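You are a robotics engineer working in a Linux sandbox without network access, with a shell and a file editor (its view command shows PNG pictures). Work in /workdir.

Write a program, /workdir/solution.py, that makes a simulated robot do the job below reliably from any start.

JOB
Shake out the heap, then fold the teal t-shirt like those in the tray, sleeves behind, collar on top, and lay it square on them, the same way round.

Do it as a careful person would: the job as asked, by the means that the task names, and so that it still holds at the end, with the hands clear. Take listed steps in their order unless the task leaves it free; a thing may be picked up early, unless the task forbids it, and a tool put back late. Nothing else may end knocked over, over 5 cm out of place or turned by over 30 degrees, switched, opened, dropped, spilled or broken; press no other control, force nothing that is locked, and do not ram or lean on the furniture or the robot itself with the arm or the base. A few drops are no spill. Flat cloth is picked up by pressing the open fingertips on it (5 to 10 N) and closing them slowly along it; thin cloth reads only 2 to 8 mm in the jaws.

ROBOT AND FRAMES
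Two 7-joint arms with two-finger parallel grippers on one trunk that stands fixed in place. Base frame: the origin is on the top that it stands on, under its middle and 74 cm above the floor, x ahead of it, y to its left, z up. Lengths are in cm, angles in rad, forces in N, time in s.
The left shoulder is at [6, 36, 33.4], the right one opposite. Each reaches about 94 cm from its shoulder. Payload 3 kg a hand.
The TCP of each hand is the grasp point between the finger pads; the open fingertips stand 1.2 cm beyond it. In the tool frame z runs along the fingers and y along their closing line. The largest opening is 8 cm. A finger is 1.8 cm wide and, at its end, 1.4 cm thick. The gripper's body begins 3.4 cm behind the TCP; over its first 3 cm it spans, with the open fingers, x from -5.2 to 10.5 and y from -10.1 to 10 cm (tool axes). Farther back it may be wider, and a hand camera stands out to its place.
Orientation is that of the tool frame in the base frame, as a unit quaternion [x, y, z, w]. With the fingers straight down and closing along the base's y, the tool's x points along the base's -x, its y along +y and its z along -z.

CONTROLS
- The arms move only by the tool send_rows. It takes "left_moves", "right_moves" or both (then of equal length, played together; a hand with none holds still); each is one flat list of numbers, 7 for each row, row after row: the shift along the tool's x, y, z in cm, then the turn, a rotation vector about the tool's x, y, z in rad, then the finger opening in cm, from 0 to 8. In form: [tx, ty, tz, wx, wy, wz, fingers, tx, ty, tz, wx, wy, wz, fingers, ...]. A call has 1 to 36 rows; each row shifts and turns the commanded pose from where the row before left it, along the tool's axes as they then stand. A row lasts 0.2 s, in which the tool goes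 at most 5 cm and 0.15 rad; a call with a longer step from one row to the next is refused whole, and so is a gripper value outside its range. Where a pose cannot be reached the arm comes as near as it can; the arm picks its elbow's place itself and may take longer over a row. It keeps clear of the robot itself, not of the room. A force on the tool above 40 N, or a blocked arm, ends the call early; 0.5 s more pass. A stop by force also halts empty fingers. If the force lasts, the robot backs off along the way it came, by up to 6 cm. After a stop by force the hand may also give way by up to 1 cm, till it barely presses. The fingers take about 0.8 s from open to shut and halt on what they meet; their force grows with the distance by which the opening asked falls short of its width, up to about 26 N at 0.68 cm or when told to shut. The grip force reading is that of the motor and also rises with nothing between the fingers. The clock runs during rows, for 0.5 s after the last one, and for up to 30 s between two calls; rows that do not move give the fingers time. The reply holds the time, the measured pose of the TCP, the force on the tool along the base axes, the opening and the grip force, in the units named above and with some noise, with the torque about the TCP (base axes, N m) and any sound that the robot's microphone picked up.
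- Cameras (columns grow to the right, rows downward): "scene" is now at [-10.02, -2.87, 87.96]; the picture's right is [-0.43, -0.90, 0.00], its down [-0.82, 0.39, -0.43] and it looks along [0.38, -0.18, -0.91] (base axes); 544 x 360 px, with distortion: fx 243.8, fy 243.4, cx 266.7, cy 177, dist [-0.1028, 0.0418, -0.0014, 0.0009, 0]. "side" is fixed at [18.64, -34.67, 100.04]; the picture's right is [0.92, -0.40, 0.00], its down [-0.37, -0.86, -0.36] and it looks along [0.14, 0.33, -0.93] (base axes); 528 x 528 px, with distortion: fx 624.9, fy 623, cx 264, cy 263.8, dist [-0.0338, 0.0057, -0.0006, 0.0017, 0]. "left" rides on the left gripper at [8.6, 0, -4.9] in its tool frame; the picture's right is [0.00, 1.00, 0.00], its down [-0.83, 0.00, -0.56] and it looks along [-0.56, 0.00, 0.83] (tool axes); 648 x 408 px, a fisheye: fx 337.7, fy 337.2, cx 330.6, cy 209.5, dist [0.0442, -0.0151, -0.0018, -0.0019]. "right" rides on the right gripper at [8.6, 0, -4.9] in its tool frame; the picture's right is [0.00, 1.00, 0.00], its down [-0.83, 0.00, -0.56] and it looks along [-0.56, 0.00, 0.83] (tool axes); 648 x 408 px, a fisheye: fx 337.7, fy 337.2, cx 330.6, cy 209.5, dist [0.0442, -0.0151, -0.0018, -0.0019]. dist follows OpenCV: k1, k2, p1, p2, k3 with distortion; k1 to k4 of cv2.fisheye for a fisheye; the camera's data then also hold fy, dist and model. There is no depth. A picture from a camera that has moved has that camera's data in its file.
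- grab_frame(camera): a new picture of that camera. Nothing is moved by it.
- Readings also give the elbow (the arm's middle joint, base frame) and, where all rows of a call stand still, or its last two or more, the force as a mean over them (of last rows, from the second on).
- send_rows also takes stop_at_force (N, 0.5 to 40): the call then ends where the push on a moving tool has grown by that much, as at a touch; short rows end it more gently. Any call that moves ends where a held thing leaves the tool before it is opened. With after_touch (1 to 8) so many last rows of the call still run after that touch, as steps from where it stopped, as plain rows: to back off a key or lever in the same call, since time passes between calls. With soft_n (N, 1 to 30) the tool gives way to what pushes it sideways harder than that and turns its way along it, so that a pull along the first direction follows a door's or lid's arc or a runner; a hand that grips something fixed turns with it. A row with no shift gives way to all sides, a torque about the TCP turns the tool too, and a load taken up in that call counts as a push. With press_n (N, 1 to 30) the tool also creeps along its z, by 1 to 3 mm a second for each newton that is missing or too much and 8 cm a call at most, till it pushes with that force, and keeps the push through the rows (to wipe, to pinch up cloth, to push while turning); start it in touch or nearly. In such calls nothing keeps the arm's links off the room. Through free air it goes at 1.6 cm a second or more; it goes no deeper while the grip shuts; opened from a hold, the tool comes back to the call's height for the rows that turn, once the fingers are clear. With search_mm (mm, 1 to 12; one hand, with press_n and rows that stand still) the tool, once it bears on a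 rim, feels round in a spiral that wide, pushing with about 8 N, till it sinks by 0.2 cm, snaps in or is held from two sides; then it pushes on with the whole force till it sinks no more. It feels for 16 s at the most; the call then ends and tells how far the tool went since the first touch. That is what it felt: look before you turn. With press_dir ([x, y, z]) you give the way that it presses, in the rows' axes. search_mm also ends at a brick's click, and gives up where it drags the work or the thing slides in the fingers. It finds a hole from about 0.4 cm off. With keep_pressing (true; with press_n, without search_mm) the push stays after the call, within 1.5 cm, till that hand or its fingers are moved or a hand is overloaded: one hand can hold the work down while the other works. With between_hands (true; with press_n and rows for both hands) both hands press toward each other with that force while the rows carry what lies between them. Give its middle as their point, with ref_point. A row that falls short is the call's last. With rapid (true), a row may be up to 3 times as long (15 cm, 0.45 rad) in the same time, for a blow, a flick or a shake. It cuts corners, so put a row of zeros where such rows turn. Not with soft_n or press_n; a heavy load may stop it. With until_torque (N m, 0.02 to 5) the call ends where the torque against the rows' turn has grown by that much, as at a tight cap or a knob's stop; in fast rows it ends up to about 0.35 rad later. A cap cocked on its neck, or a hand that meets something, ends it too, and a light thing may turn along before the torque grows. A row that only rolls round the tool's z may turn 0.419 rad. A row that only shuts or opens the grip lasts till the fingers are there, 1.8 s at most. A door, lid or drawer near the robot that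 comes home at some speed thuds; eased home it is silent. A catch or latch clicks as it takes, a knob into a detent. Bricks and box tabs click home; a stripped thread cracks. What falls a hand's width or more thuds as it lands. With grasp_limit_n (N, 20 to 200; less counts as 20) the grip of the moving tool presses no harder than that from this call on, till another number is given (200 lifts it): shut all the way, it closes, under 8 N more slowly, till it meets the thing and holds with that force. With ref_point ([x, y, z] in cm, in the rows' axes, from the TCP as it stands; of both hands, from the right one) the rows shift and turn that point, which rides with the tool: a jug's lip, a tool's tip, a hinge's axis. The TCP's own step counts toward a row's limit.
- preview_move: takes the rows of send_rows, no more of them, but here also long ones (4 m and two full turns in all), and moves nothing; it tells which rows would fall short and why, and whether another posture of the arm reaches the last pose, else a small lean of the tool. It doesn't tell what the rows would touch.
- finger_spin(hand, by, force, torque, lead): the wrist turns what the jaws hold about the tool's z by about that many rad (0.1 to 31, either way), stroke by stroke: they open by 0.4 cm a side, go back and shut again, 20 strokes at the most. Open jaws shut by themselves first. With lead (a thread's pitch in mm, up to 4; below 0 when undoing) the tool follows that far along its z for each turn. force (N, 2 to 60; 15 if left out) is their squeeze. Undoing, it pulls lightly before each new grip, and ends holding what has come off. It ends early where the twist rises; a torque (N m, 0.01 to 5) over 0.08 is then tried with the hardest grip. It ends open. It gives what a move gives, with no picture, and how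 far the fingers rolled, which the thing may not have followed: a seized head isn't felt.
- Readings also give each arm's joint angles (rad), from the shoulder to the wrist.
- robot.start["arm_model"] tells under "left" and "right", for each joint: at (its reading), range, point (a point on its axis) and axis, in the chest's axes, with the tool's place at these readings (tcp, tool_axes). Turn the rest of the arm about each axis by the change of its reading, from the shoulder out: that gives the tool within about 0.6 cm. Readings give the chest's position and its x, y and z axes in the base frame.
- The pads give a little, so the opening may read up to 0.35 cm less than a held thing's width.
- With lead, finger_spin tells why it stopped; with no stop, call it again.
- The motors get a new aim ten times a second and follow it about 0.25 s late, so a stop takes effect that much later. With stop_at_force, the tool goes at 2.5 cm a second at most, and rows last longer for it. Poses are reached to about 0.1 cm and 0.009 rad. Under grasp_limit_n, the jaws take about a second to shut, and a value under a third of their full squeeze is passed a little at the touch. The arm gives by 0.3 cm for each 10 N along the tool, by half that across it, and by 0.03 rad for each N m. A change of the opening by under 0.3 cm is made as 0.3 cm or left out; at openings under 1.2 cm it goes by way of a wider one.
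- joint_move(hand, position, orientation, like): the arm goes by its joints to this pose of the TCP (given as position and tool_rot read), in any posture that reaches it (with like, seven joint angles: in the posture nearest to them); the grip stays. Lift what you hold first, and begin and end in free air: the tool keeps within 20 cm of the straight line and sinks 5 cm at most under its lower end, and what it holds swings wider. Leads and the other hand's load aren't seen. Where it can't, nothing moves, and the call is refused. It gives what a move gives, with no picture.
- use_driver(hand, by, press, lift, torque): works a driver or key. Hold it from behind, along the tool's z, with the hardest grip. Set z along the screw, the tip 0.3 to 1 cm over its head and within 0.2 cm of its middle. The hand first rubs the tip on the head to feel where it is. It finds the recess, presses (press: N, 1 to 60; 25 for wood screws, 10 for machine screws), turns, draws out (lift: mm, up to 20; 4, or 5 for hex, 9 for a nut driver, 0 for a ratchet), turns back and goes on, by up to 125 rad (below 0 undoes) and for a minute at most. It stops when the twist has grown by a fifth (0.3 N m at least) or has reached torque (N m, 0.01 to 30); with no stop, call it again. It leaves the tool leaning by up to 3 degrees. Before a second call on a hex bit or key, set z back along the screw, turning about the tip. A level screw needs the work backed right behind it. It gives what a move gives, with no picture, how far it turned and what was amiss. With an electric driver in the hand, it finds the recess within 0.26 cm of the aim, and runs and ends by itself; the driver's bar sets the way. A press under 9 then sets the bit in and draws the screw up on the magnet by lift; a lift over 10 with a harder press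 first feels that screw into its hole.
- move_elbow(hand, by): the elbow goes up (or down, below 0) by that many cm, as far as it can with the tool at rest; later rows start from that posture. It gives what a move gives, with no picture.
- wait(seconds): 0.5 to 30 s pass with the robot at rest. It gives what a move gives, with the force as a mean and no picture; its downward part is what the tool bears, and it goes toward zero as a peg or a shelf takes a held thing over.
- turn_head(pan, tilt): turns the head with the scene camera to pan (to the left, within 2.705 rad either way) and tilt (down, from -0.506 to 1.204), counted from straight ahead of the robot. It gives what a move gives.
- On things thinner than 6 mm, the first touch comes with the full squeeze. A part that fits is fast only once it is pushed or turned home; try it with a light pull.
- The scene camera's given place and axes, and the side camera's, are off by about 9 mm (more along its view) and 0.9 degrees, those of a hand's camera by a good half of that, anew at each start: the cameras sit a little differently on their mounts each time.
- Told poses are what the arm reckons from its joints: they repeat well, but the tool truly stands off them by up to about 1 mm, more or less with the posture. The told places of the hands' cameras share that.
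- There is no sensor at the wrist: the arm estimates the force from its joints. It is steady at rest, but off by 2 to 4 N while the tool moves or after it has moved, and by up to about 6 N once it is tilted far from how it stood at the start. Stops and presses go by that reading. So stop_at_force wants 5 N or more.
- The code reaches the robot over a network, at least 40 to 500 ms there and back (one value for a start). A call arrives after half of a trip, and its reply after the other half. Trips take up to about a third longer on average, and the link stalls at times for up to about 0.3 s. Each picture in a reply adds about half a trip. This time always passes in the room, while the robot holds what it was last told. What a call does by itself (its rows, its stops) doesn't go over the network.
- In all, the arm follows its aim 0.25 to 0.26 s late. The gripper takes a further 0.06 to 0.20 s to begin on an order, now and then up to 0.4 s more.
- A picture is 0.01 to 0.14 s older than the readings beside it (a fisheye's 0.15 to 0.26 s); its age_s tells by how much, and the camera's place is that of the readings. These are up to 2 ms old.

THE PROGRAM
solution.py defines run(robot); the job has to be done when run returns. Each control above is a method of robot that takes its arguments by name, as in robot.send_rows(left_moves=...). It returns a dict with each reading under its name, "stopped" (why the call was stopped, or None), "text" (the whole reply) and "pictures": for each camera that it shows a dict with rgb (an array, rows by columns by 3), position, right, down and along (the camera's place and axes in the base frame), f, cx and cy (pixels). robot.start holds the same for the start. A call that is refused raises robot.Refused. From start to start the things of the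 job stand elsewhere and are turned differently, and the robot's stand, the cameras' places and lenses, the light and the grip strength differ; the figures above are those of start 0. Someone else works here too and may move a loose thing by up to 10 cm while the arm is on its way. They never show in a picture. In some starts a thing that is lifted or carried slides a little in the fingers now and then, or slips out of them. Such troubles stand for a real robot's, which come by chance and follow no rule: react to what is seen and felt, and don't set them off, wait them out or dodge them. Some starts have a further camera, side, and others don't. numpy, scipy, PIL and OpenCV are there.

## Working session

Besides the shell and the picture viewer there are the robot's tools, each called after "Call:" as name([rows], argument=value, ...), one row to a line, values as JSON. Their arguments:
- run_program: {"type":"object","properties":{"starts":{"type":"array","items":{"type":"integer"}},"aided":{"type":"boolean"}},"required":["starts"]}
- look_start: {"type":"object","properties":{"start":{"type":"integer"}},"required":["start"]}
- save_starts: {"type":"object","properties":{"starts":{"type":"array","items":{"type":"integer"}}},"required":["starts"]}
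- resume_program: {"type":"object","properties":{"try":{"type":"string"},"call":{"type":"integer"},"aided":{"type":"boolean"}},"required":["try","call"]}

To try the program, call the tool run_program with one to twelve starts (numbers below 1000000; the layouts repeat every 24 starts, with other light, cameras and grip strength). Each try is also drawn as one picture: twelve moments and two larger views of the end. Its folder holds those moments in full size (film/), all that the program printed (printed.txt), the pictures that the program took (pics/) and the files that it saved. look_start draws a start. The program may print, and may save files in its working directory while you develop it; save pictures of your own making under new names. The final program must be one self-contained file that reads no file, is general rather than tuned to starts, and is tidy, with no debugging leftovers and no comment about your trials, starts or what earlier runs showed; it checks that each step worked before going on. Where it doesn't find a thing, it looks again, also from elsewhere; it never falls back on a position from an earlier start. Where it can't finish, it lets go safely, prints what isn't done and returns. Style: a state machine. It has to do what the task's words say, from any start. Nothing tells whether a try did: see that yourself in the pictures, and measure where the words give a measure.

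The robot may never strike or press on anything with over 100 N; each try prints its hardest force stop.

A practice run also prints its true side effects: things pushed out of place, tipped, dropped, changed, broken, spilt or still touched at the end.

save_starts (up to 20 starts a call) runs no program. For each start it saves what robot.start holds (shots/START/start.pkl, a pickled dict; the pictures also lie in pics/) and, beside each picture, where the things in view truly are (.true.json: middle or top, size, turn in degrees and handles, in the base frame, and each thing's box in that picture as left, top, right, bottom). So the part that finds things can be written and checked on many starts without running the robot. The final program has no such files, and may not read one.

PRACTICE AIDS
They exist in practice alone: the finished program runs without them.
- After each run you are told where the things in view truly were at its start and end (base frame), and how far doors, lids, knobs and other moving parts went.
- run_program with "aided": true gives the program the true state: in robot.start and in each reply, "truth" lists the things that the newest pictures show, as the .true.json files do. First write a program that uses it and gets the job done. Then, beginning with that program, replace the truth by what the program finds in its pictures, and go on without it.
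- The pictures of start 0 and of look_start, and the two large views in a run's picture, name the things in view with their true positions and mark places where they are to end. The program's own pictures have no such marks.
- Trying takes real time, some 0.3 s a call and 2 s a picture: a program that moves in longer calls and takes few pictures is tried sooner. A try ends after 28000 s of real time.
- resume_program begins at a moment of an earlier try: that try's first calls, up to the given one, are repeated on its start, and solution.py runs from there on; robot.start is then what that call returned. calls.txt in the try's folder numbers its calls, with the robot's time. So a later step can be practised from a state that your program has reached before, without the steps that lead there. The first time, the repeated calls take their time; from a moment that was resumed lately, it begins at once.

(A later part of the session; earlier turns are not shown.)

```bash
cd /workdir && sed -n 360,701p dev/job.py; cat dev/dbg.py; cat build.sh
```

```text
        return self.hang

    def take_back(self):
        """Takes the shirt where it lies on the pile."""
        over = self.shirt.points[self.beyond_pile(self.shirt.points) > 2]
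        to_base, to_local = local_frame(self.pile_middle, self.pile_angle)
        room = np.array(self.pile_size) / 2 - 4
        offset = np.clip(to_local(over.mean(0)), -room, room) if len(over) > 100 else np.array([0, room[1]])
        self.travel({"right": PARKED})
        self.pinch([{"left": (to_base(offset * (1 - 0.5 * (self.misses % 3))), self.pile_angle - np.pi / 2)}],
                   4.5, self.pile_top + 7.0, 5.0)
        self.lift(["left"], 25.0)
        return self.hang

    def hang(self):
        """Shakes the shirt in one hand and draws it out over the table."""
        self.hangs, self.lays, self.grips = self.hangs + 1, 0, None
        self.lift(["left"], 10.0)
        self.move({"left": [easy_pose("left", [44, -18, 56], -np.pi / 2)]})
        self.arms.raise_elbows()
        self.shake(["left"])
        self.move({"left": [easy_pose("left", [44, y, z], -np.pi / 2) for y, z in ((-27, 49), (-14, 39), (2, 25), (16, 10))]})
        self.check_hold(["left"])
        return self.take_end

    def take_end(self):
        """Takes the end that hung lowest with the other hand; if the shirt hung doubled, hangs it anew from there."""
        hand = self.arms.pose("left")[:2]
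        for attempt, distance in enumerate((34, 28, 34, 22)):
            self.travel({"right": viewing_pose("right", hand - [0, distance], 36.0, 1.2, 0.3)})
            patch = self.loose_patch(self.view("right", 0.8), 40)
            if patch is None:
                continue
            end = patch.outline[np.argmax(np.linalg.norm(patch.outline - hand, axis=1))]
            inward = unit(patch.points[np.linalg.norm(patch.points - end, axis=1) < 4].mean(0) - end)
            log("tail", end, inward)  #D
            if np.linalg.norm(end - hand) < (40.0 if self.hangs % 3 else 33.0):
                self.release(["left"])
                self.travel({"right": PARKED})
                self.shirt, self.handle = patch, (end, inward)
                return self.shake_out
            point = end + (1.8 + 0.5 * attempt) * inward
            try:
                self.pinch([{"right": (point, wrap(angle_of(hand - point), np.pi / 2))}], 4.5)
            except Miss:
                self.release(["right"])
                continue
            self.check_hold(SIDES)
            return self.open_out
        raise Setback("the shirt's end could not be taken")

    def lay(self, slack, widest, track):
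        """Lifts the shirt by the two held corners, shakes it and lays it down along a track of (x, z)."""
        self.lays, self.pulls, self.grips = self.lays + 1, 0, None
        x, y, z, angle, half, _ = self.bar()
        taut = min(half + slack, widest)
        lane = self.lane - max(taut - 22.5, 0)
        self.carry([(np.clip(x, 32, 52), y, z + 9, angle, half, 0), (50, lane, 43, 0, taut, 0)], rest=1)
        self.check_hold(SIDES)
        self.arms.raise_elbows()
        self.shake(SIDES)
        say(self.arms, "up")  #D
        stations = [(x, lane, z, 0, taut, 0) for x, z in track]
        self.carry(stations[:1], rest=3)
        self.carry(stations[1:], rest=1)
        say(self.arms, "laid")  #D
        self.check_hold(SIDES)
        self.release(SIDES)
        self.misses = 0

    def open_out(self):
        """Lays the shirt, held at two far corners, toward the robot, so that its other corners show."""
        self.lay(1.5, 26.0, [(self.near + 41.7, 37.0), (self.near + 7.7, 3.0)])
        self.grips = [self.arms.pose(s)[:2] for s in SIDES]
        return self.inspect

    def lies_flat(self):
        """Whether the shirt lies spread in its place; if so, its axis is set from hem and neck."""
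        origin, angle = self.axis
        tips = np.array([self.sleeve_tip(s) for s in (1, -1)])
        log("tips", tips)  #D
        if not (-2 < origin[0] - self.near < 4 and tips[:, 0].min() > 21.0 and tips[:, 1].min() > 29.0):
            return False
        if not self.collar_hangs:
            neck, misfit = find_neck(self.shirt, origin, angle)
            skew, length = local_frame(origin, angle)[1](neck)
            log("neck", skew, length, misfit)  #D
            if misfit > 1.0 or abs(skew) > 3 or not -0.9 < length - NECK_DIP[1] < 2.2:
                return False
            angle = angle_of(neck - origin)
        shoulders = local_frame(origin, angle)[0]([(u, min(38.5, self.edge - origin[0] - 0.5)) for u in (10, -10)])
        self.axis = origin, angle
        return self.shirt.depth(shoulders).min() > 0

    def inspect(self):
        """Looks at how the shirt lies and chooses what to do with it."""
        try:
            patch = self.find_shirt(np.array([self.near + 22, self.lane]))
        except Setback:
            return self.check
        self.edge = self.sight.table_end(self.lane)
        origin, angle, misfit = find_hem(patch)
        log("inspect area", patch.area, "cut", patch.cut, "hem", origin, np.degrees(wrap(angle)), misfit, "motif", patch.motif_area, "edge", self.edge)  #D
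        self.axis, self.front_up = (origin, wrap(angle)), patch.motif_area > 4
        if self.beyond_pile(patch.points).min() < 0:
            return self.shake_out
        if self.follow_pile(self.sight.picture):
            self.choose_lane()
        hem_shows = misfit < 0.75 and patch.area > 650
        if hem_shows and not self.front_up and abs(wrap(angle)) < 0.25:
            if self.lies_flat():
                return self.fold_left
            if origin[0] > self.near + 2 and self.pulls < 2 and self.misses < 3:
                return self.draw_flat
        if self.lays > 4 or self.misses > 2 or not (hem_shows or self.grips):
            return self.shake_out
        return self.take_sleeves if hem_shows else self.take_corners

    def take_corners(self):
        """Takes the sleeve that hung lowest and the one that was held; hangs the shirt anew if they do not show."""
        corners = self.shirt.corners()
        held = [min(corners, key=lambda c: np.linalg.norm(c[0] - grip) - 3 * c[2]) for grip in self.grips]
        options = [(abs(np.linalg.norm(c[0] - sleeve[0]) - 48.0) + 0.6 * abs(np.linalg.norm(c[0] - hem[0]) - 32.0), sleeve, c)
                   for c in corners for sleeve, hem in (held, held[::-1])]
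        misfit, *sleeves = min(options, key=lambda option: option[0])
        log("corners", misfit, *[c[0] for c in sleeves])  #D
        if misfit > 4.5 or self.shirt.area < 870:
            return self.shake_out
        self.pinch(pairings(*(point + (1.7 + 0.5 * self.misses) * inward for point, inward, _ in sleeves)), 4.0)
        return self.lay_out

    def take_sleeves(self):
        """Takes the shirt's left sleeve with the left hand and its right one with the other; else hangs it anew."""
        origin, angle = self.axis
        to_base = local_frame(origin, angle)[0]
        side = -1 if self.front_up or abs(angle) > 2.0 else 1
        inset = (1.0 + 0.3 * self.misses) * np.array([1.6, 0.7])
        left, right = (to_base((self.sleeve_tip(s) - inset) * [s, 1]) for s in (side, -side))
        if left[1] - right[1] < 5:
            inward = unit(right - left)
            self.handle = left - 2.0 * inward, inward
            return self.shake_out
        self.pinch([facing(left, right)], 4.0)
        return self.lay_out

    def lay_out(self):
        """Lays the shirt, held by its sleeves, away from the robot, hem first and back up.
        The last stretch draws back, so that the collar comes to lie beyond the sleeves."""
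        end = np.clip(self.edge - 3.0, NEAREST + 33.0, self.near + 36.5)
        self.lay(0.8, 23.4, [(end - 27.0, 37.0), (end + 3.0, 14.5), (end + 2.5, 9.0), (end, 3.0)])
        return self.inspect

    def hem_corner(self, side):
        """Where to pinch a corner of the hem: side 1 is to the left of the way to the collar, -1 to the right."""
        to_base = local_frame(*self.axis)[0]
        inward = unit(to_base([-side, 1]) - to_base([0, 0]))
        outside = to_base([side * HEM_CORNER[0], 0]) - 2 * inward
        corner = self.shirt.outline[np.argmin(np.linalg.norm(self.shirt.outline - outside, axis=1))]
        return corner + (2.1 + 0.4 * self.misses) * inward

    def sleeve_tip(self, side):
        """The outermost point of a sleeve: how far it lies to its side and up from the hem."""
        uv = local_frame(*self.axis)[1](self.shirt.outline) * [side, 1]
        return uv[np.argmax(uv @ [1, 0.45])]

    def draw_flat(self):
        """Lifts the hem till the pleats fall out of the body, and draws it back to its place."""
        slack = np.clip(CUFF_HIGH[1] - np.mean([self.sleeve_tip(s)[1] for s in (1, -1)]), 0, 14)
        self.pinch([facing(self.hem_corner(1), self.hem_corner(-1))], 3.5)
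        self.pulls += 1
        x, y, _, angle, half, _ = self.bar()
        ahead, line = 28.5 - slack, self.shirt.middle[1]
        track = [(x + ahead, 32.0), (self.near + 11.0, 12.0), (self.near + 4.0, 3.0), (self.near + 2.0, 2.8)]
        self.carry([(x + 0.5 * ahead, y, 12.0, angle, half, 0)] + [(x, line, z, 0, half, 0) for x, z in track], 3.5, rest=1)
        self.check_hold(SIDES)
        self.release(SIDES)
        self.misses = 0
        return self.inspect

    def fold_side(self, side):
        """Folds one side with its sleeve onto the back."""
        origin, angle = self.axis
        to_base = local_frame(origin, angle)[0]
        crease = self.pile_size[0] / 2 + 0.3
        far, near = SIDES[::side]
        inset = 0.4 * self.misses
        grips = {far: self.sleeve_tip(side) - [1.5 + inset, 1.0], near: np.array([14.4 - inset, 2.0 + inset])}
        log("side", side, grips[far])  #D
        self.pinch([{s: (to_base(grips[s] * [side, 1]), angle) for s in SIDES}], 3.5)
        paths = {}
        for hand in SIDES:
            (u, v), short = grips[hand], 1.7 if hand == far else 1.2
            flap = u - crease
            paths[hand] = [np.array([*to_base([side * (crease + a * flap + b * short), v]), z + c * flap, angle, 0, 0])
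                           for a, b, z, c in ((0.6, 0, 1.5, 0.6), (-0.1, 0.2, 1.5, 0.75), (-0.7, 0.7, 2, 0.4), (-1, 1, 2.8, 0))]
        self.move(paths, step=2.5, rest=1)
        self.check_hold(SIDES)
        self.release(SIDES, 3.0)
        self.misses = 0

    def fold_left(self):
        self.fold_side(1)
        return self.fold_right

    def fold_right(self):
        """Makes sure that the left side lies folded, and folds the right one."""
        origin, angle = self.axis
        patch = self.find_shirt(origin + 22 * heading(angle), 56.0)
        origin, angle, misfit = patch.fit(RIGHT_HEM_SHAPE if self.collar_hangs else HALF_FOLDED_SHAPE, origin, angle)
        reach = local_frame(origin, angle)[1](patch.outline)[:, 0].max()
        log("half", origin - self.axis[0], np.degrees(angle - self.axis[1]), misfit, reach)  #D
        if misfit > 0.9 or reach > self.pile_size[0] / 2 + 3.5:
            raise Setback("the left side is not folded in")
        self.axis = origin, angle
        self.fold_side(-1)
        return self.fold_hem

    def measure(self, near, height):
        """Looks at the partly folded shirt: finds its near end, and tells its width, length and what sticks out."""
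        patch = self.find_shirt(near, height)
        middle, angle, width, length = box_of(patch, self.axis[1])
        to_base, to_local = local_frame(middle, angle)
        u, v = to_local(patch.outline).T
        start = np.median(v[(np.abs(u) < 7.5) & (v < 0)])
        self.axis = to_base([0, start]), angle
        log("measure", *self.axis, "width", width, "length", v.max() - start, "out", np.abs(u).max() - width / 2)  #D
        return width, v.max() - start, np.abs(u).max() - width / 2

    def fold_hem(self):
        """Makes sure that both sides lie folded, and folds the hem up to the shoulders."""
        width, length, sticking_out = self.measure(self.axis[0] + 22 * heading(self.axis[1]), 56.0)
        length = NECK_PEAK[1] + 1.0 if self.collar_hangs else length
        if abs(width - self.pile_size[0] - 1.5) > 2.3 or abs(length - NECK_PEAK[1]) > 3 or sticking_out > 2.0:
            raise Setback("the sides are not folded neatly")
        origin, angle = self.axis
        to_base = local_frame(origin, angle)[0]
        half, inset = width / 2 - 2.0, 2.2 + 0.4 * self.misses
        self.pinch([facing(to_base([half, inset]), to_base([-half, inset]))], 4.5, 2.6, 0.4)
        end = min(2 * (length - self.pile_size[1]) - 5.0, length - 3.7)
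        arc = [(0.15, 8, 0), (0.35, 13, 0), (0.57, 13.5, -0.1), (0.8, 9, -0.25), (1.0, 4.2, -0.3)]
        self.carry([(*to_base([0, a * end]), z, angle, half, lean) for a, z, lean in arc], 3.0, rest=1)
        say(self.arms, "landed")  #D
        self.check_hold(SIDES)
        self.release(SIDES, 3.5)
        self.axis, self.misses = (to_base([0, length / 2]), angle), 0
        return self.stack

    def stack(self):
        """Lifts the packet by its fold and lays it on the pile, turned over so that the collar is on top."""
        self.find_pile(self.pile_middle)
        width, length, sticking_out = self.measure(self.axis[0] + 11 * heading(self.axis[1]), 38.0)
        if abs(width - self.pile_size[0] - 2.0) > 2.5 or abs(length - self.pile_size[1] - 1.0) > 3.5 or sticking_out > 2.0:
            raise Setback("the hem is not folded up neatly")
        origin, angle = self.axis
        to_base = local_frame(origin, angle)[0]
        half = width / 2 - 2.0
        self.pinch([facing(to_base([half, 2.0]), to_base([-half, 2.0]))], 5.0, 3.0, 0.8)
        self.carry([(*to_base([0, v]), z, angle, half, 0) for v, z in ((3, 8), (9, 18), (14, 25), (14, 31))], 3.5)
        self.check_hold(SIDES)
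        for station in np.linspace(self.bar(), self.over_pile(half, -15.5, 25.5, -0.3), 4)[1:]:
            self.carry([station], 3.5)
            self.arms.raise_elbows()
        if self.follow_pile(self.view("left", self.pile_top).picture):
            self.carry([self.over_pile(half, -15.5, 25.5, -0.3)], 3.5, rest=2)
        self.check_hold(SIDES)
        track = (-14.7, 21.5, -0.3), (-10.0, 17.5, -0.3), (-3.0, 10.5, -0.2), (2.7, 5.0, -0.1), (7.4, 3.2, 0.0)
        self.carry([self.over_pile(half, *point) for point in track], 2.5, rest=1)
        say(self.arms, "stacked")  #D
        self.arms.fingers(SIDES, [3.5] * 3)
        self.carry([self.over_pile(half, 8.7, z) for z in (4.4, 12.0)], 2.0)
        self.misses = 0
        return self.check

    def over_pile(self, half, ahead, above, lean=0.0):
        """The station of the hands this far ahead of the pile's middle and above its top."""
        point = self.pile_middle + ahead * heading(self.pile_angle)
        return (*point, self.pile_top + 0.9 + above, self.pile_angle, half, lean)

    def check(self):
        """Makes sure that the pile has grown by a shirt that lies square on it, the same way round."""
        sightings = []
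        for shift in (-16.0, 0.0):
            view = self.look(self.pile_middle + [0, shift], 42.0, self.pile_top + 1.5)
            patch = min(view.patches, key=lambda p: np.linalg.norm(p.middle - self.pile_middle), default=None)
            if patch is None:
                raise Setback("the pile is not to be seen")
            if patch.motif_area > 8:
                sightings.append(sighting(view, patch))
        self.shirt = patch
        if len(sightings) < 2:
            return self.shake_out
        mark = least_squares(lambda p: reprojection(sightings, p, self.mount), [*self.pile_print, self.pile_top]).x
        to_local = local_frame(self.pile_middle, self.pile_angle)[1]
        aside, along = to_local(mark[:2]) - to_local(self.pile_print)
        overhang = self.beyond_pile(patch.outline).max()
        uv = to_local(patch.outline)  #D
        log("check", uv.min(0), uv.max(0), patch.area, patch.motif_area, "print", aside, along, mark[2] - self.pile_top, "overhang", overhang)  #D
        if mark[2] < self.pile_top + 0.7 and overhang < 2.0:
            raise Setback("the shirt is neither on the table nor on the pile")
        if overhang > 3.0 or abs(aside) > 2.3 or abs(along) > 2.8:
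            return self.shake_out
        pb = local_frame(self.pile_middle, self.pile_angle)[0]  #D
        self.travel({"left": np.array([*pb([-18, 0]), 16, self.pile_angle + 0.9, *(heading(self.pile_angle + 1.57) * 0.3)])}); self.robot.grab_frame(camera="left")  #D
        return None

    def recover(self):
        """Frees the hands after a step that failed and chooses where to go on."""
        self.let_go()
        if self.lane is None:
            return self.survey
        if not isinstance(self.trouble, Miss):
            self.grips = None
        elif self.misses < 4 and self.failed in (self.fold_right, self.fold_hem, self.stack):
            return self.failed
        return self.inspect

    def step(self, state):
        """Runs one state and returns the next."""
        say(self.arms, "STATE " + state.__name__)  #D
        try:
            return state()
        except (Setback, self.robot.Refused) as trouble:
            log("SETBACK", trouble)  #D
            self.failed, self.trouble, self.misses = state, trouble, self.misses + 1
            return self.recover

    def withdraw(self):
        self.let_go()
        self.travel(APART)

    def worth_going_on(self):
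        return self.hangs <= MOST_HANGS and self.misses <= MOST_MISSES and self.arms.read["clock"] < TIME_LIMIT


def run(robot):
    job = Job(robot)
    state = job.survey
    while state is not None and job.worth_going_on():
        state = job.step(state)
    if state is not None:
        print(f"Not done: the shirt does not lie folded on the pile ({job.trouble or 'it would not lie flat'}).")
    job.step(job.withdraw)

_T0 = time.time()
def log(*a):
    with open("log.txt", "a") as f:
        print(*[np.round(x, 2).tolist() if isinstance(x, np.ndarray) else (round(float(x), 2) if isinstance(x, (float, np.floating)) else x) for x in a], file=f)
def say(g, tag):
    r = g.read
    log(f"[{tag}] t={r['clock']} real={time.time()-_T0:.0f}", *[f"{s[0].upper()} {np.round(g.pose(s),2).tolist()} gap={r[s+'_finger_gap']} F={r[s+'_contact_force']} E={np.round(r[s+'_elbow']).tolist()}" for s in SIDES])
def truth(r, tag=""):
    for t in r.get("truth") or []:
        if t["name"] == "teal t-shirt":
            log("  TRUTH", tag, {k: t[k] for k in ("centre", "top_z", "own_corners", "neck", "lies_open") if k in t})
def snap(g, cam, tag=""):
    truth(g.robot.grab_frame(camera=cam), tag)
#!/bin/bash
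cd /workdir
if [ "$1" = final ]; then cat dev/motion.py dev/vision.py dev/job.py | grep -v '#D$' > solution.py
else cat dev/motion.py dev/vision.py dev/job.py dev/dbg.py > solution.py; fi
python3 -m py_compile solution.py && wc -l solution.py
```

```bash
cd /workdir && grep -n "def take_corners" -A22 old/job_v5.py; ls runs | tail -30; ls runs/042_start39; cat tmp/sm.py; cat tmp/fin.py; cat tmp/mock.py
```

```text
461:    def take_corners(self):
462-        """Takes the corner that hung lowest and the held one that is the sleeves' span from it."""
463-        across = heading(angle_of(self.grips[0] - self.grips[1]) + np.pi / 2)
464-        corners = [(p + (1.7 + 0.5 * self.misses) * d, sharp) for p, d, sharp in self.shirt.corners()]
465-        held = [min(corners, key=lambda c: np.linalg.norm(c[0] - grip) - 3 * c[1])[0] for grip in self.grips]
466-        corners.sort(key=lambda c: -abs((c[0] - held[0]) @ across) - 4 * c[1])
467-        pairs = [(min(held, key=lambda h: abs(np.linalg.norm(h - p) - 45)), p) for p, _ in corners]
468-        self.pinch([spots for a, b in pairs if np.linalg.norm(a - b) > 22 for spots in pairings(a, b)][:4], 4.0)
469-        return self.lay_out
470-
471-    def take_sleeves(self):
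472-        """Takes the shirt's left sleeve with the left hand and its right one with the other; else hangs it anew."""
473-        origin, angle = self.axis
474-        to_base = local_frame(origin, angle)[0]
475-        side = -1 if self.front_up or abs(angle) > 2.0 else 1
476-        inset = (1.0 + 0.3 * self.misses) * np.array([1.6, 0.7])
477-        left, right = (to_base((self.sleeve_tip(s) - inset) * [s, 1]) for s in (side, -side))
478-        if left[1] - right[1] < 5:
479-            inward = unit(right - left)
480-            self.handle = left - 2.0 * inward, inward
481-            return self.shake_out
482-        self.pinch([facing(left, right)], 4.0)
483-        return self.lay_out
035_start1
035_start12
035_start13
035_start15
035_start19
035_start20
035_start21
035_start23
035_start3
035_start5
035_start7
036_start7
037_start5
038_start5
039_start5
040_start12
041_start12
042_start24
042_start26
042_start30
042_start31
042_start36
042_start38
042_start39
042_start40
042_start42
042_start43
042_start44
042_start46
043_start12
calls.txt
film
film.png
log.txt
pics
printed.txt
solution.py
import sys,re
run=int(sys.argv[1])
for s in sys.argv[2:]:
    print('=====',s)
    for l in open(f'/workdir/runs/{run:03d}_start{s}/log.txt'):
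        l=l.strip()
        if l.startswith('[STATE'): print('\n'+l.split(']')[0][7:],l.split()[2],end=' | ')
        elif l.startswith(('TRUTH','[up','[laid','[landed','[stacked','calibrate','tail','unsettled','follow','pile','lane')): continue
        elif l.startswith('[pinched'): print('gaps',re.findall(r'gap=(\S+)',l),end=' ')
        else: print(l[:260],end='; ')
    print()
import sys
from stage import *
# fin.py RUN starts... : strip, packet, before stacking, on pile (top, side) for finished tries
run=int(sys.argv[1]); ims=[]; H=236
def fit(im,tag,w):
    im=im.astype(np.float32); m=np.median(im[...,1]); im=np.clip((im/m)**1.3*125,0,255).astype(np.uint8)
    s=min(w/im.shape[1],H/im.shape[0]); im=cv2.resize(im,None,fx=s,fy=s,interpolation=cv2.INTER_CUBIC)
    o=np.zeros((H,w,3),np.uint8); o[:im.shape[0],:im.shape[1]]=im[:H,:w]; cv2.putText(o,tag,(4,16),0,.5,(255,255,0),2); return o
for s in sys.argv[2:]:
    P=pics(run,s,'left'); rd=lambda f:cv2.imread(f)[...,::-1]
    ims.append(np.hstack([fit(rd(f)[b[1]:b[3],b[0]:b[2]],s+':'+f.split('/')[-1][:3],w) for f,b,w in ((P[-7],(240,0,420,290),150),(P[-5],(200,10,460,290),220),(P[-4],(0,0,648,408),375),(P[-2],(190,30,470,270),275),(P[-1],(170,60,560,380),290))]))
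sheet(ims,1)
import sys,os,inspect,pickle,time
sys.path.insert(0,'/workdir/tmp')
from stage import *
from scipy.spatial.transform import Rotation as R
os.chdir('/tmp'); 
if os.path.exists('log.txt'): os.remove('log.txt')
G={}; exec(open('/workdir/solution.py').read(),G)
G['CLEAR_ROWS']=0.76; G['TIME_LIMIT']=330
def P(run,n,st=3): return load(glob.glob(f'/workdir/runs/{run:03d}_start{st}/pics/{n:03d}_*.png')[0])
HALF=[f for f in sorted(glob.glob('/workdir/runs/024_start6/pics/*left.png'))][-4]
class Robot:
    class Refused(Exception): pass
    def __init__(s):
        s.start=pickle.load(open('/workdir/shots/3/start.pkl','rb')); s.r=dict(s.start); s.r['stopped']=None; s.r['text']=''; s.n=0
    def send_rows(s,**k):
        for side in ('left','right'):
            if side+'_moves' in k:
                rows=np.reshape(k[side+'_moves'],(-1,7)); assert len(rows)<=36
                p=np.array(s.r[side+'_position']); q=R.from_quat(s.r[side+'_tool_rot']); f=3 if k.get('rapid') else 1
                if k.get('stop_at_force'): rows=rows[:5]
                for r in rows:
                    assert np.linalg.norm(r[:3])<=5*f and np.linalg.norm(r[3:6])<=.15*f and 0<=r[6]<=8,r
                    p=p+q.apply(r[:3]); q=q*R.from_rotvec(r[3:6])
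                s.r[side+'_position']=p.tolist(); s.r[side+'_tool_rot']=q.as_quat().tolist(); s.r[side+'_finger_gap']=max(r[6],.4); n=len(rows)
        s.r['clock']=round(s.r['clock']+.2*n+.7,1)
        return dict(s.r)
    def preview_move(s,**k):
        assert all(len(v)<=36*7 for v in k.values())
        return {'text':'every row is in reach'}
    def joint_move(s,hand,position,orientation,like):
        s.r[hand+'_position']=position; s.r[hand+'_tool_rot']=orientation; s.r['clock']=round(s.r['clock']+3,1); return dict(s.r)
    def move_elbow(s,**k): return dict(s.r)
    def wait(s,**k): return dict(s.r)
    def grab_frame(s,camera):
        st=[f.function for f in inspect.stack()]
        if 'find_pile' in st or 'check' in st or ('survey' in st and 'find_shirt' not in st): c=P(9,3)
        elif 'survey' in st: c=P(9,7)
        elif 'shake_out' in st: c=P(9,19)
        elif 'inspect' in st: s.n+=1; c=[P(25,60,5),P(27,90,5),P(27,103,5)][min(s.n-1,2)]
        elif 'fold_right' in st: c=load(HALF)
        elif 'fold_hem' in st: c=P(14,80)
        elif 'stack' in st: c=P(14,95)
        else: c=P(9,52)
        return {'pictures':{camera:c}}
t=time.time()
try: G['run'](Robot())
finally: print(open('log.txt').read()); print(time.time()-t)
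```

```bash
cd /workdir && for s in 36 43 31 24 26 30 46; do echo "== $s"; awk '/STATE fold_hem/{f=1} f' runs/042_start$s/log.txt | grep -E "TRUTH|measure|^pile|check|landed|stacked|pinched" | cut -c1-330; done
```

```text
== 36
  TRUTH  {'centre': [43.4, -2.3, 0.7], 'top_z': 3.4, 'own_corners': [[20.5, -5.1, 1.9], [21.2, 1.5, 2.1], [53.1, -4.3, 1.9], [53.6, -1.5, 2.2]], 'neck': [63.2, -2.3, 0.2], 'lies_open': 0.52}
measure [20.58, -1.91] -0.01 width 17.96 length 43.3 out 0.24
[pinched] t=292.3 real=1686 L [22.97, 4.75, 1.71, -1.59, 0.01, -0.15] gap=0.43 F=[2.3, -3.2, 6.3] E=[18.0, 21.0, 60.0] R [22.74, -8.65, 1.77, 1.57, 0.01, 0.15] gap=0.72 F=[0.4, -0.6, 2.9] E=[24.0, -24.0, 58.0]
[landed] t=297.0 real=1788 L [59.11, 4.81, 3.49, -1.58, -0.31, -0.15] gap=0.43 F=[-0.4, -0.2, 2.2] E=[33.0, 28.0, 51.0] R [59.01, -9.46, 3.61, 1.56, -0.31, 0.16] gap=0.68 F=[0.5, -1.3, -0.2] E=[31.0, -27.0, 52.0]
  TRUTH  {'centre': [52.0, -2.2, 1.2], 'top_z': 3.8, 'own_corners': [[63.3, -5.5, 0.5], [63.3, 1.2, 0.7], [53.0, -4.3, 1.8], [53.7, -0.5, 2.6]], 'neck': [62.6, -1.9, 0.2], 'lies_open': 0.27}
pile [47.93, 41.57] 11.39 [17.54, 21.56] 365.44 [2.96, 0.42]
  TRUTH  {'centre': [52.0, -2.2, 1.2], 'top_z': 3.8, 'own_corners': [[63.3, -5.5, 0.5], [63.3, 1.2, 0.7], [53.0, -4.3, 1.8], [53.7, -0.5, 2.6]], 'neck': [62.6, -1.9, 0.2], 'lies_open': 0.27}
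measure [42.05, -2.02] -0.02 width 18.67 length 21.34 out 0.2
[pinched] t=325.9 real=1970 L [44.18, 4.98, 2.11, -1.59, 0.0, -0.16] gap=0.86 F=[-1.3, -1.7, 7.2] E=[25.0, 25.0, 57.0] R [44.01, -9.24, 2.03, 1.56, 0.01, 0.15] gap=0.76 F=[1.3, 1.1, 7.1] E=[25.0, -26.0, 58.0]
  TRUTH  {'centre': [32.6, 38.6, 21.4], 'top_z': 31.4, 'own_corners': [[34.2, 34.9, 10.9], [32.0, 43.9, 11.0], [33.3, 36.3, 19.3], [33.2, 41.6, 18.8]], 'neck': [31.4, 39.1, 9.9], 'lies_open': 0.08}
[stacked] t=342.7 real=2157 L [53.86, 50.19, 7.93, -1.37, -0.0, 0.0] gap=0.83 F=[-2.2, -3.7, 2.1] E=[24.0, 41.0, 60.0] R [56.73, 35.86, 8.0, 1.77, 0.45, 0.65] gap=0.72 F=[1.4, 0.1, 2.2] E=[26.0, -10.0, 35.0]
[STATE check] t=345.9 real=2192 L [55.0, 50.43, 16.7, -1.37, 0.01, -0.0] gap=3.53 F=[1.2, -2.2, -1.4] E=[18.0, 40.0, 63.0] R [57.72, 36.16, 16.29, 1.77, 0.45, 0.54] gap=3.53 F=[2.3, -0.2, -1.5] E=[26.0, -11.0, 40.0]
  TRUTH  {'centre': [49.8, 42.1, 5.8], 'top_z': 7.9, 'own_corners': [[42.1, 35.5, 5.6], [39.9, 45.2, 4.8], [48.1, 39.0, 5.8], [45.1, 43.7, 5.0]], 'neck': [38.9, 39.0, 4.7], 'lies_open': 0.28}
  TRUTH  {'centre': [49.8, 42.1, 5.8], 'top_z': 7.9, 'own_corners': [[42.1, 35.5, 5.6], [39.9, 45.2, 4.8], [48.1, 39.0, 5.8], [45.1, 43.7, 5.0]], 'neck': [38.9, 39.0, 4.7], 'lies_open': 0.28}
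check [-10.19, -10.72] [9.65, 12.27] 398.88 19.56 print 0.32 -0.4 2.95 overhang 1.5
== 43
  TRUTH  {'centre': [43.3, -9.0, 0.8], 'top_z': 3.2, 'own_corners': [[21.3, -15.0, 2.1], [22.7, -4.7, 2.4], [52.3, -12.6, 0.8], [53.0, -4.5, 2.4]], 'neck': [63.0, -8.1, 0.2], 'lies_open': 0.53}
measure [21.07, -10.1] 0.05 width 18.21 length 43.35 out 0.51
[pinched] t=254.3 real=1320 L [23.04, -3.2, 1.9, -1.52, 0.03, -0.35] gap=0.45 F=[2.1, 0.9, 6.7] E=[28.0, 22.0, 53.0] R [23.59, -17.28, 1.81, 1.62, 0.01, -0.24] gap=0.72 F=[0.5, -0.6, 8.2] E=[18.0, -27.0, 62.0]
[landed] t=261.0 real=1402 L [58.79, -1.28, 3.72, -1.53, -0.31, -0.15] gap=0.41 F=[-0.5, 0.9, 0.1] E=[30.0, 20.0, 49.0] R [59.42, -15.59, 4.08, 1.61, -0.3, 0.15] gap=0.68 F=[-0.2, 0.8, 0.7] E=[33.0, -40.0, 51.0]
  TRUTH  {'centre': [53.2, -8.6, 1.3], 'top_z': 4.3, 'own_corners': [[64.5, -12.3, 0.6], [62.4, -2.0, 2.6], [53.8, -12.7, 0.7], [54.6, -4.0, 1.4]], 'neck': [64.3, -7.9, 0.2], 'lies_open': 0.27}
pile [50.23, 33.82] 3.98 [17.67, 21.77] 371.64 [2.78, 0.13]
  TRUTH  {'centre': [53.2, -8.6, 1.3], 'top_z': 4.3, 'own_corners': [[64.5, -12.3, 0.6], [62.4, -2.0, 2.6], [53.8, -12.7, 0.7], [54.6, -4.0, 1.4]], 'neck': [64.3, -7.9, 0.2], 'lies_open': 0.27}
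measure [43.28, -9.69] 0.1 width 18.72 length 22.67 out 0.36
[pinched] t=290.9 real=1570 L [44.6, -2.42, 2.13, -1.47, 0.02, -0.15] gap=0.85 F=[1.4, 0.2, 6.3] E=[25.0, 21.0, 56.0] R [46.1, -16.59, 2.11, 1.68, -0.01, 0.15] gap=0.88 F=[0.9, -1.1, 6.6] E=[27.0, -33.0, 58.0]
  TRUTH  {'centre': [34.7, 32.8, 21.3], 'top_z': 31.3, 'own_corners': [[36.2, 28.2, 11.3], [36.3, 39.9, 11.9], [33.5, 28.6, 20.5], [34.4, 37.1, 18.7]], 'neck': [33.6, 31.7, 9.2], 'lies_open': 0.09}
[stacked] t=307.1 real=1923 L [57.14, 41.65, 7.93, -1.5, 0.0, -0.06] gap=0.79 F=[-1.0, -2.0, 1.7] E=[25.0, 35.0, 60.0] R [58.07, 27.01, 8.01, 1.64, 0.04, 0.25] gap=0.83 F=[0.6, -0.1, 2.3] E=[30.0, -14.0, 40.0]
[STATE check] t=310.3 real=1964 L [58.29, 41.77, 16.75, -1.5, -0.0, -0.04] gap=3.49 F=[1.1, 0.7, 0.0] E=[20.0, 35.0, 63.0] R [59.35, 27.11, 16.63, 1.63, 0.1, 0.25] gap=3.53 F=[1.3, -0.2, -0.5] E=[29.0, -15.0, 44.0]
  TRUTH  {'centre': [51.4, 33.8, 6.0], 'top_z': 8.4, 'own_corners': [[43.1, 27.9, 5.9], [42.9, 39.9, 5.4], [50.3, 29.4, 6.6], [48.9, 37.4, 6.7]], 'neck': [39.7, 31.3, 4.7], 'lies_open': 0.27}
  TRUTH  {'centre': [51.4, 33.8, 6.0], 'top_z': 8.4, 'own_corners': [[43.1, 27.9, 5.9], [42.9, 39.9, 5.4], [50.3, 29.4, 6.6], [48.9, 37.4, 6.7]], 'neck': [39.7, 31.3, 4.7], 'lies_open': 0.27}
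check [-10.3, -12.16] [9.28, 11.4] 398.92 20.32 print -0.56 -1.55 3.7 overhang 1.46
== 31
  TRUTH  {'centre': [43.7, -11.2, 0.8], 'top_z': 3.4, 'own_corners': [[21.5, -13.7, 2.4], [22.8, -6.2, 1.9], [52.0, -16.4, 1.0], [54.5, -10.1, 2.3]], 'neck': [63.6, -10.5, 0.2], 'lies_open': 0.5}
measure [21.0, -10.16] -0.04 width 17.36 length 43.57 out 0.32
[pinched] t=266.5 real=1398 L [23.49, -3.97, 1.83, -1.61, -0.01, -0.35] gap=0.67 F=[0.6, 0.4, 7.2] E=[27.0, 22.0, 54.0] R [22.91, -17.07, 1.89, 1.53, -0.01, -0.24] gap=0.64 F=[3.1, 1.0, 7.1] E=[18.0, -27.0, 62.0]
[landed] t=272.4 real=1485 L [59.77, -4.97, 3.88, -1.61, -0.3, -0.15] gap=0.61 F=[-1.2, 0.2, 2.5] E=[32.0, 21.0, 47.0] R [59.29, -18.27, 3.76, 1.53, -0.3, 0.19] gap=0.29 F=[-0.2, -0.1, 0.8] E=[33.0, -41.0, 51.0]
  TRUTH  {'centre': [53.4, -11.1, 1.4], 'top_z': 4.5, 'own_corners': [[63.5, -15.6, 0.7], [63.1, -8.0, 2.8], [52.9, -16.2, 0.7], [56.1, -9.9, 2.0]], 'neck': [64.8, -11.2, 0.2], 'lies_open': 0.26}
pile [47.46, 33.85] 18.09 [17.7, 21.75] 371.8 [2.88, 0.82]
  TRUTH  {'centre': [53.4, -11.1, 1.4], 'top_z': 4.5, 'own_corners': [[63.5, -15.6, 0.7], [63.1, -8.0, 2.8], [52.9, -16.2, 0.7], [56.1, -9.9, 2.0]], 'neck': [64.8, -11.2, 0.2], 'lies_open': 0.26}
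measure [43.78, -9.4] -0.14 width 18.43 length 22.29 out 0.55
[pinched] t=300.1 real=1704 L [46.77, -2.77, 2.0, -1.72, -0.02, -0.15] gap=0.93 F=[-0.9, -1.7, 7.6] E=[26.0, 21.0, 55.0] R [44.8, -16.63, 2.16, 1.43, 0.02, 0.15] gap=0.7 F=[0.3, 0.9, 8.5] E=[25.0, -29.0, 59.0]
  TRUTH  {'centre': [32.2, 28.9, 21.7], 'top_z': 31.7, 'own_corners': [[34.4, 25.1, 11.3], [31.8, 34.4, 12.2], [31.9, 23.7, 20.7], [32.2, 31.3, 18.1]], 'neck': [30.6, 30.6, 9.6], 'lies_open': 0.08}
[stacked] t=315.6 real=1995 L [52.22, 42.91, 8.04, -1.25, 0.04, -0.1] gap=0.83 F=[-1.2, -1.5, 2.0] E=[23.0, 35.0, 62.0] R [56.59, 29.33, 7.94, 1.89, 0.15, 0.25] gap=0.67 F=[-1.3, 0.8, 1.8] E=[28.0, -12.0, 40.0]
[STATE check] t=318.7 real=2027 L [53.44, 43.38, 16.86, -1.26, 0.05, -0.05] gap=3.52 F=[0.3, -0.4, 0.4] E=[16.0, 37.0, 64.0] R [57.97, 29.68, 16.82, 1.88, 0.15, 0.3] gap=3.46 F=[-0.7, 0.3, 1.2] E=[28.0, -14.0, 44.0]
  TRUTH  {'centre': [48.8, 34.2, 6.0], 'top_z': 8.5, 'own_corners': [[42.8, 27.4, 6.0], [39.3, 37.5, 6.0], [49.0, 28.8, 7.4], [44.3, 35.0, 5.4]], 'neck': [37.1, 32.6, 4.7], 'lies_open': 0.27}
  TRUTH  {'centre': [48.8, 34.2, 6.0], 'top_z': 8.5, 'own_corners': [[42.8, 27.4, 6.0], [39.3, 37.5, 6.0], [49.0, 28.8, 7.4], [44.3, 35.0, 5.4]], 'neck': [37.1, 32.6, 4.7], 'lies_open': 0.27}
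check [-9.43, -11.57] [9.56, 11.61] 395.08 22.4 print 0.75 -1.28 3.8 overhang 0.74
== 24
  TRUTH  {'centre': [42.1, -8.8, 0.7], 'top_z': 3.0, 'own_corners': [[19.7, -12.9, 2.4], [19.9, -4.5, 1.9], [51.9, -12.6, 2.1], [52.4, -6.5, 2.8]], 'neck': [62.0, -8.3, 0.2], 'lies_open': 0.51}
measure [19.35, -8.49] -0.01 width 18.11 length 43.71 out 0.32
[pinched] t=253.2 real=1459 L [21.59, -1.78, 1.92, -1.59, -0.0, -0.35] gap=0.38 F=[0.6, 0.8, 7.0] E=[26.0, 22.0, 55.0] R [21.5, -15.71, 1.78, 1.56, 0.0, -0.25] gap=0.48 F=[0.5, 0.4, 7.3] E=[16.0, -25.0, 62.0]
[landed] t=258.8 real=1541 L [58.04, -1.76, 3.92, -1.58, -0.3, -0.16] gap=0.37 F=[1.4, 1.1, 0.5] E=[29.0, 20.0, 50.0] R [57.91, -16.08, 3.81, 1.56, -0.3, 0.15] gap=0.46 F=[-1.2, 0.4, 0.8] E=[33.0, -38.0, 52.0]
  TRUTH  {'centre': [52.2, -8.8, 1.3], 'top_z': 4.2, 'own_corners': [[63.3, -13.3, 0.7], [62.6, -3.7, 1.6], [53.1, -12.8, 1.8], [54.4, -5.7, 2.3]], 'neck': [63.2, -8.9, 0.2], 'lies_open': 0.27}
pile [41.1, 39.7] -12.77 [17.91, 21.91] 378.2 [2.87, -0.71]
  TRUTH  {'centre': [52.2, -8.8, 1.3], 'top_z': 4.2, 'own_corners': [[63.3, -13.3, 0.7], [62.6, -3.7, 1.6], [53.1, -12.8, 1.8], [54.4, -5.7, 2.3]], 'neck': [63.2, -8.9, 0.2], 'lies_open': 0.27}
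measure [42.27, -8.21] -0.02 width 19.31 length 22.04 out 0.22
[pinched] t=284.6 real=1756 L [44.41, -0.77, 2.15, -1.58, 0.0, -0.11] gap=0.74 F=[2.3, -0.4, 7.6] E=[24.0, 21.0, 56.0] R [44.3, -15.54, 2.05, 1.56, 0.01, 0.15] gap=0.83 F=[-1.2, 1.5, 6.7] E=[24.0, -26.0, 59.0]
  TRUTH  {'centre': [25.4, 42.6, 21.8], 'top_z': 31.5, 'own_corners': [[24.5, 38.0, 11.6], [27.4, 48.2, 11.5], [24.7, 38.4, 19.8], [27.0, 45.7, 19.9]], 'neck': [24.0, 42.5, 9.9], 'lies_open': 0.08}
[stacked] t=301.3 real=2022 L [50.04, 45.54, 7.97, -1.79, -0.06, -0.15] gap=0.7 F=[-0.6, -1.1, 1.7] E=[16.0, 57.0, 57.0] R [46.59, 30.78, 8.05, 1.35, 0.05, 0.1] gap=0.78 F=[-0.8, 1.5, 1.3] E=[22.0, -9.0, 43.0]
[STATE check] t=304.2 real=2051 L [51.17, 45.27, 16.78, -1.79, -0.05, -0.15] gap=3.5 F=[0.8, 0.7, -0.2] E=[12.0, 54.0, 60.0] R [47.83, 30.34, 16.76, 1.35, 0.05, 0.1] gap=3.47 F=[-0.6, 0.5, 0.2] E=[21.0, -11.0, 47.0]
  TRUTH  {'centre': [42.3, 38.8, 5.9], 'top_z': 8.1, 'own_corners': [[33.6, 35.4, 7.0], [34.9, 46.5, 4.9], [38.7, 34.8, 5.8], [41.2, 41.9, 5.0]], 'neck': [30.9, 40.6, 4.7], 'lies_open': 0.27}
  TRUTH  {'centre': [42.3, 38.8, 5.9], 'top_z': 8.1, 'own_corners': [[33.6, 35.4, 7.0], [34.9, 46.5, 4.9], [38.7, 34.8, 5.8], [41.2, 41.9, 5.0]], 'neck': [30.9, 40.6, 4.7], 'lies_open': 0.27}
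check [-10.42, -11.51] [9.45, 11.57] 400.32 21.6 print -0.49 -1.16 3.6 overhang 1.47
== 26
  TRUTH  {'centre': [43.8, -9.7, 0.7], 'top_z': 2.7, 'own_corners': [[21.8, -13.0, 1.7], [22.1, -5.5, 1.7], [52.9, -13.1, 1.7], [55.1, -7.3, 2.5]], 'neck': [63.7, -9.3, 0.2], 'lies_open': 0.53}
measure [21.14, -9.05] -0.03 width 18.45 length 43.66 out 0.19
[pinched] t=223.1 real=1185 L [23.5, -2.22, 1.88, -1.61, -0.01, -0.35] gap=0.4 F=[-2.6, 0.9, 7.0] E=[25.0, 22.0, 56.0] R [23.23, -16.46, 1.81, 1.54, -0.01, -0.2] gap=0.6 F=[1.1, 0.1, 7.5] E=[18.0, -26.0, 62.0]
[landed] t=228.1 real=1295 L [60.1, -2.66, 3.82, -1.59, -0.3, -0.15] gap=0.39 F=[-1.8, 0.5, 2.1] E=[31.0, 20.0, 48.0] R [59.63, -17.37, 4.01, 1.55, -0.3, 0.14] gap=0.49 F=[0.0, -0.8, -0.4] E=[33.0, -42.0, 50.0]
  TRUTH  {'centre': [53.7, -9.8, 1.3], 'top_z': 4.7, 'own_corners': [[64.2, -13.8, 0.7], [63.9, -5.9, 1.2], [54.4, -13.4, 1.6], [56.6, -7.4, 2.4]], 'neck': [64.9, -9.4, 0.2], 'lies_open': 0.27}
pile [47.29, 35.53] -4.75 [17.76, 21.77] 373.64 [2.9, -0.34]
  TRUTH  {'centre': [53.7, -9.8, 1.3], 'top_z': 4.7, 'own_corners': [[64.2, -13.8, 0.7], [63.9, -5.9, 1.2], [54.4, -13.4, 1.6], [56.6, -7.4, 2.4]], 'neck': [64.9, -9.4, 0.2], 'lies_open': 0.27}
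measure [43.86, -9.16] -0.05 width 19.42 length 22.22 out 0.26
[pinched] t=253.9 real=1450 L [46.38, -1.81, 2.1, -1.62, 0.0, -0.1] gap=0.81 F=[-2.4, -0.1, 7.4] E=[25.0, 21.0, 55.0] R [45.52, -16.81, 2.14, 1.52, 0.01, 0.15] gap=0.8 F=[-0.6, -0.4, 6.8] E=[26.0, -33.0, 59.0]
  TRUTH  {'centre': [31.9, 36.7, 21.3], 'top_z': 31.5, 'own_corners': [[32.6, 31.5, 11.0], [33.2, 42.4, 12.2], [30.8, 33.2, 20.0], [33.0, 39.7, 17.6]], 'neck': [30.8, 37.6, 9.0], 'lies_open': 0.08}
[stacked] t=270.3 real=1776 L [55.27, 42.5, 7.95, -1.66, -0.05, -0.1] gap=0.78 F=[-2.4, 0.0, 2.5] E=[24.0, 38.0, 60.0] R [53.89, 27.22, 7.9, 1.49, -0.01, 0.15] gap=0.79 F=[-2.2, -1.0, 1.3] E=[28.0, -13.0, 41.0]
[STATE check] t=273.1 real=1832 L [56.58, 42.63, 16.78, -1.65, 0.01, -0.1] gap=3.48 F=[-0.8, -1.5, 0.8] E=[19.0, 38.0, 63.0] R [55.38, 27.04, 16.69, 1.49, 0.05, 0.16] gap=3.49 F=[-1.2, 0.1, -1.3] E=[27.0, -14.0, 45.0]
  TRUTH  {'centre': [48.2, 35.0, 5.9], 'top_z': 8.2, 'own_corners': [[39.8, 30.4, 5.8], [41.8, 41.7, 5.2], [46.1, 31.5, 6.6], [44.8, 38.2, 5.3]], 'neck': [36.0, 36.3, 4.7], 'lies_open': 0.3}
  TRUTH  {'centre': [48.2, 35.0, 5.9], 'top_z': 8.2, 'own_corners': [[39.8, 30.4, 5.8], [41.8, 41.7, 5.2], [46.1, 31.5, 6.6], [44.8, 38.2, 5.3]], 'neck': [36.0, 36.3, 4.7], 'lies_open': 0.3}
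check [-10.46, -12.09] [10.62, 11.52] 427.64 22.52 print -0.37 -2.09 3.69 overhang 1.74
== 30
  TRUTH  {'centre': [43.9, -7.3, 0.7], 'top_z': 3.0, 'own_corners': [[21.9, -11.8, 1.6], [22.2, -5.2, 1.8], [54.2, -10.4, 2.0], [54.6, -5.4, 3.0]], 'neck': [63.7, -6.6, 0.2], 'lies_open': 0.54}
measure [20.99, -7.52] 0.01 width 18.43 length 43.98 out 0.35
[pinched] t=258.2 real=1334 L [23.03, -0.63, 1.82, -1.56, 0.0, -0.35] gap=0.63 F=[2.2, 1.3, 5.4] E=[27.0, 23.0, 55.0] R [23.29, -14.86, 1.65, 1.58, 0.01, -0.15] gap=0.55 F=[-1.5, -1.2, 7.9] E=[17.0, -25.0, 62.0]
[landed] t=263.2 real=1401 L [60.39, 0.29, 3.97, -1.56, -0.3, -0.15] gap=0.41 F=[0.2, 0.6, 1.5] E=[30.0, 19.0, 49.0] R [60.42, -14.3, 3.81, 1.58, -0.3, 0.15] gap=0.52 F=[-1.4, -0.3, 0.8] E=[34.0, -42.0, 48.0]
  TRUTH  {'centre': [52.9, -6.9, 1.2], 'top_z': 5.5, 'own_corners': [[64.8, -9.2, 0.3], [63.5, -2.8, 0.6], [54.3, -10.5, 1.6], [55.6, -3.8, 1.6]], 'neck': [63.5, -6.3, 0.2], 'lies_open': 0.28}
pile [47.86, 35.9] 6.12 [17.71, 21.79] 372.04 [2.84, 0.18]
  TRUTH  {'centre': [52.9, -6.9, 1.2], 'top_z': 5.5, 'own_corners': [[64.8, -9.2, 0.3], [63.5, -2.8, 0.6], [54.3, -10.5, 1.6], [55.6, -3.8, 1.6]], 'neck': [63.5, -6.3, 0.2], 'lies_open': 0.28}
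measure [42.86, -7.05] 0.01 width 19.55 length 22.26 out 0.43
[pinched] t=288.6 real=1573 L [44.84, 0.57, 2.09, -1.56, 0.01, -0.1] gap=0.85 F=[1.2, 0.9, 6.5] E=[24.0, 22.0, 56.0] R [44.94, -14.59, 1.99, 1.58, -0.0, 0.16] gap=0.7 F=[0.1, 0.5, 6.9] E=[27.0, -32.0, 58.0]
  TRUTH  {'centre': [32.1, 34.1, 21.2], 'top_z': 31.4, 'own_corners': [[33.0, 28.2, 10.0], [32.2, 39.7, 10.9], [31.9, 30.3, 18.3], [32.7, 36.8, 16.7]], 'neck': [30.8, 34.7, 9.8], 'lies_open': 0.09}
[stacked] t=303.0 real=1881 L [54.47, 44.45, 8.08, -1.46, 0.0, -0.1] gap=0.78 F=[0.7, 1.4, 0.9] E=[24.0, 36.0, 61.0] R [56.06, 28.99, 8.07, 1.68, 0.15, 0.2] gap=0.63 F=[-1.5, 1.3, 1.1] E=[27.0, -12.0, 40.0]
[STATE check] t=306.3 real=1926 L [55.67, 44.65, 16.83, -1.47, 0.0, -0.05] gap=3.48 F=[0.5, 1.3, -0.3] E=[19.0, 37.0, 64.0] R [57.27, 29.05, 16.85, 1.68, 0.15, 0.25] gap=3.55 F=[0.3, 0.3, -0.4] E=[27.0, -14.0, 44.0]
  TRUTH  {'centre': [48.9, 36.1, 6.1], 'top_z': 8.5, 'own_corners': [[40.1, 28.5, 5.4], [40.9, 41.3, 4.7], [45.5, 32.1, 6.3], [45.4, 38.4, 6.0]], 'neck': [37.5, 35.7, 4.7], 'lies_open': 0.28}
  TRUTH  {'centre': [48.9, 36.1, 6.1], 'top_z': 8.5, 'own_corners': [[40.1, 28.5, 5.4], [40.9, 41.3, 4.7], [45.5, 32.1, 6.3], [45.4, 38.4, 6.0]], 'neck': [37.5, 35.7, 4.7], 'lies_open': 0.28}
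check [-9.91, -11.53] [10.1, 11.38] 406.24 19.4 print 0.38 -1.54 3.4 overhang 1.24
== 46
  TRUTH  {'centre': [44.1, -9.4, 0.7], 'top_z': 2.5, 'own_corners': [[21.8, -12.9, 1.2], [23.2, -7.5, 1.0], [54.2, -12.2, 1.8], [54.4, -4.7, 2.1]], 'neck': [63.8, -8.7, 0.2], 'lies_open': 0.51}
measure [21.35, -10.27] 0.03 width 17.68 length 43.88 out 0.36
[pinched] t=247.8 real=1218 L [23.31, -3.79, 1.84, -1.55, 0.01, -0.35] gap=0.69 F=[-0.6, -0.2, 6.4] E=[28.0, 22.0, 53.0] R [23.87, -17.22, 1.79, 1.6, 0.01, -0.25] gap=0.73 F=[2.0, 2.3, 6.4] E=[18.0, -27.0, 62.0]
[landed] t=253.0 real=1299 L [60.56, -1.91, 3.94, -1.53, -0.3, -0.2] gap=0.46 F=[-0.7, -0.5, -0.1] E=[29.0, 18.0, 48.0] R [60.93, -15.82, 3.97, 1.6, -0.3, 0.15] gap=0.69 F=[0.1, 0.7, 1.7] E=[34.0, -41.0, 49.0]
  TRUTH  {'centre': [54.0, -8.9, 1.2], 'top_z': 3.8, 'own_corners': [[66.1, -10.9, 0.4], [64.1, -5.7, 1.2], [54.8, -12.3, 1.6], [55.8, -4.4, 1.0]], 'neck': [64.2, -8.5, 0.2], 'lies_open': 0.26}
pile [49.83, 35.12] -2.49 [17.64, 21.63] 368.76 [3.02, -0.21]
  TRUTH  {'centre': [54.0, -8.9, 1.2], 'top_z': 3.8, 'own_corners': [[66.1, -10.9, 0.4], [64.1, -5.7, 1.2], [54.8, -12.3, 1.6], [55.8, -4.4, 1.0]], 'neck': [64.2, -8.5, 0.2], 'lies_open': 0.26}
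measure [44.28, -9.12] 0.02 width 18.59 length 22.01 out 0.16
[pinched] t=280.4 real=1465 L [46.29, -2.11, 2.13, -1.56, 0.01, -0.15] gap=0.73 F=[-0.5, 0.3, 7.8] E=[25.0, 21.0, 55.0] R [46.49, -16.15, 2.1, 1.6, -0.0, 0.15] gap=0.76 F=[1.2, 0.9, 7.6] E=[26.0, -30.0, 59.0]
  TRUTH  {'centre': [34.1, 35.9, 21.6], 'top_z': 31.5, 'own_corners': [[34.7, 32.5, 10.2], [35.3, 39.5, 12.3], [33.7, 32.4, 19.6], [33.4, 40.1, 18.9]], 'neck': [32.7, 36.1, 10.1], 'lies_open': 0.08}
[stacked] t=297.8 real=1841 L [57.47, 42.08, 7.96, -1.61, -0.01, -0.1] gap=0.66 F=[-0.7, -1.8, 1.2] E=[25.0, 38.0, 60.0] R [56.83, 27.54, 7.91, 1.53, 0.09, 0.2] gap=0.73 F=[0.2, 1.7, 3.2] E=[28.0, -13.0, 40.0]
[STATE check] t=301.1 real=1895 L [58.77, 41.94, 16.78, -1.61, 0.0, -0.1] gap=3.46 F=[-1.1, -0.2, -1.0] E=[20.0, 38.0, 63.0] R [58.27, 27.45, 16.71, 1.52, 0.15, 0.2] gap=3.53 F=[1.9, 2.3, 0.6] E=[27.0, -14.0, 44.0]
  TRUTH  {'centre': [51.2, 35.0, 5.9], 'top_z': 8.1, 'own_corners': [[40.8, 30.8, 5.6], [43.9, 39.4, 5.5], [48.6, 31.4, 5.9], [48.9, 39.3, 6.2]], 'neck': [40.0, 35.0, 4.9], 'lies_open': 0.26}
  TRUTH  {'centre': [51.2, 35.0, 5.9], 'top_z': 8.1, 'own_corners': [[40.8, 30.8, 5.6], [43.9, 39.4, 5.5], [48.6, 31.4, 5.9], [48.9, 39.3, 6.2]], 'neck': [40.0, 35.0, 4.9], 'lies_open': 0.26}
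check [-9.8, -10.59] [9.26, 11.63] 384.52 22.72 print -0.09 -0.7 3.58 overhang 0.98
```

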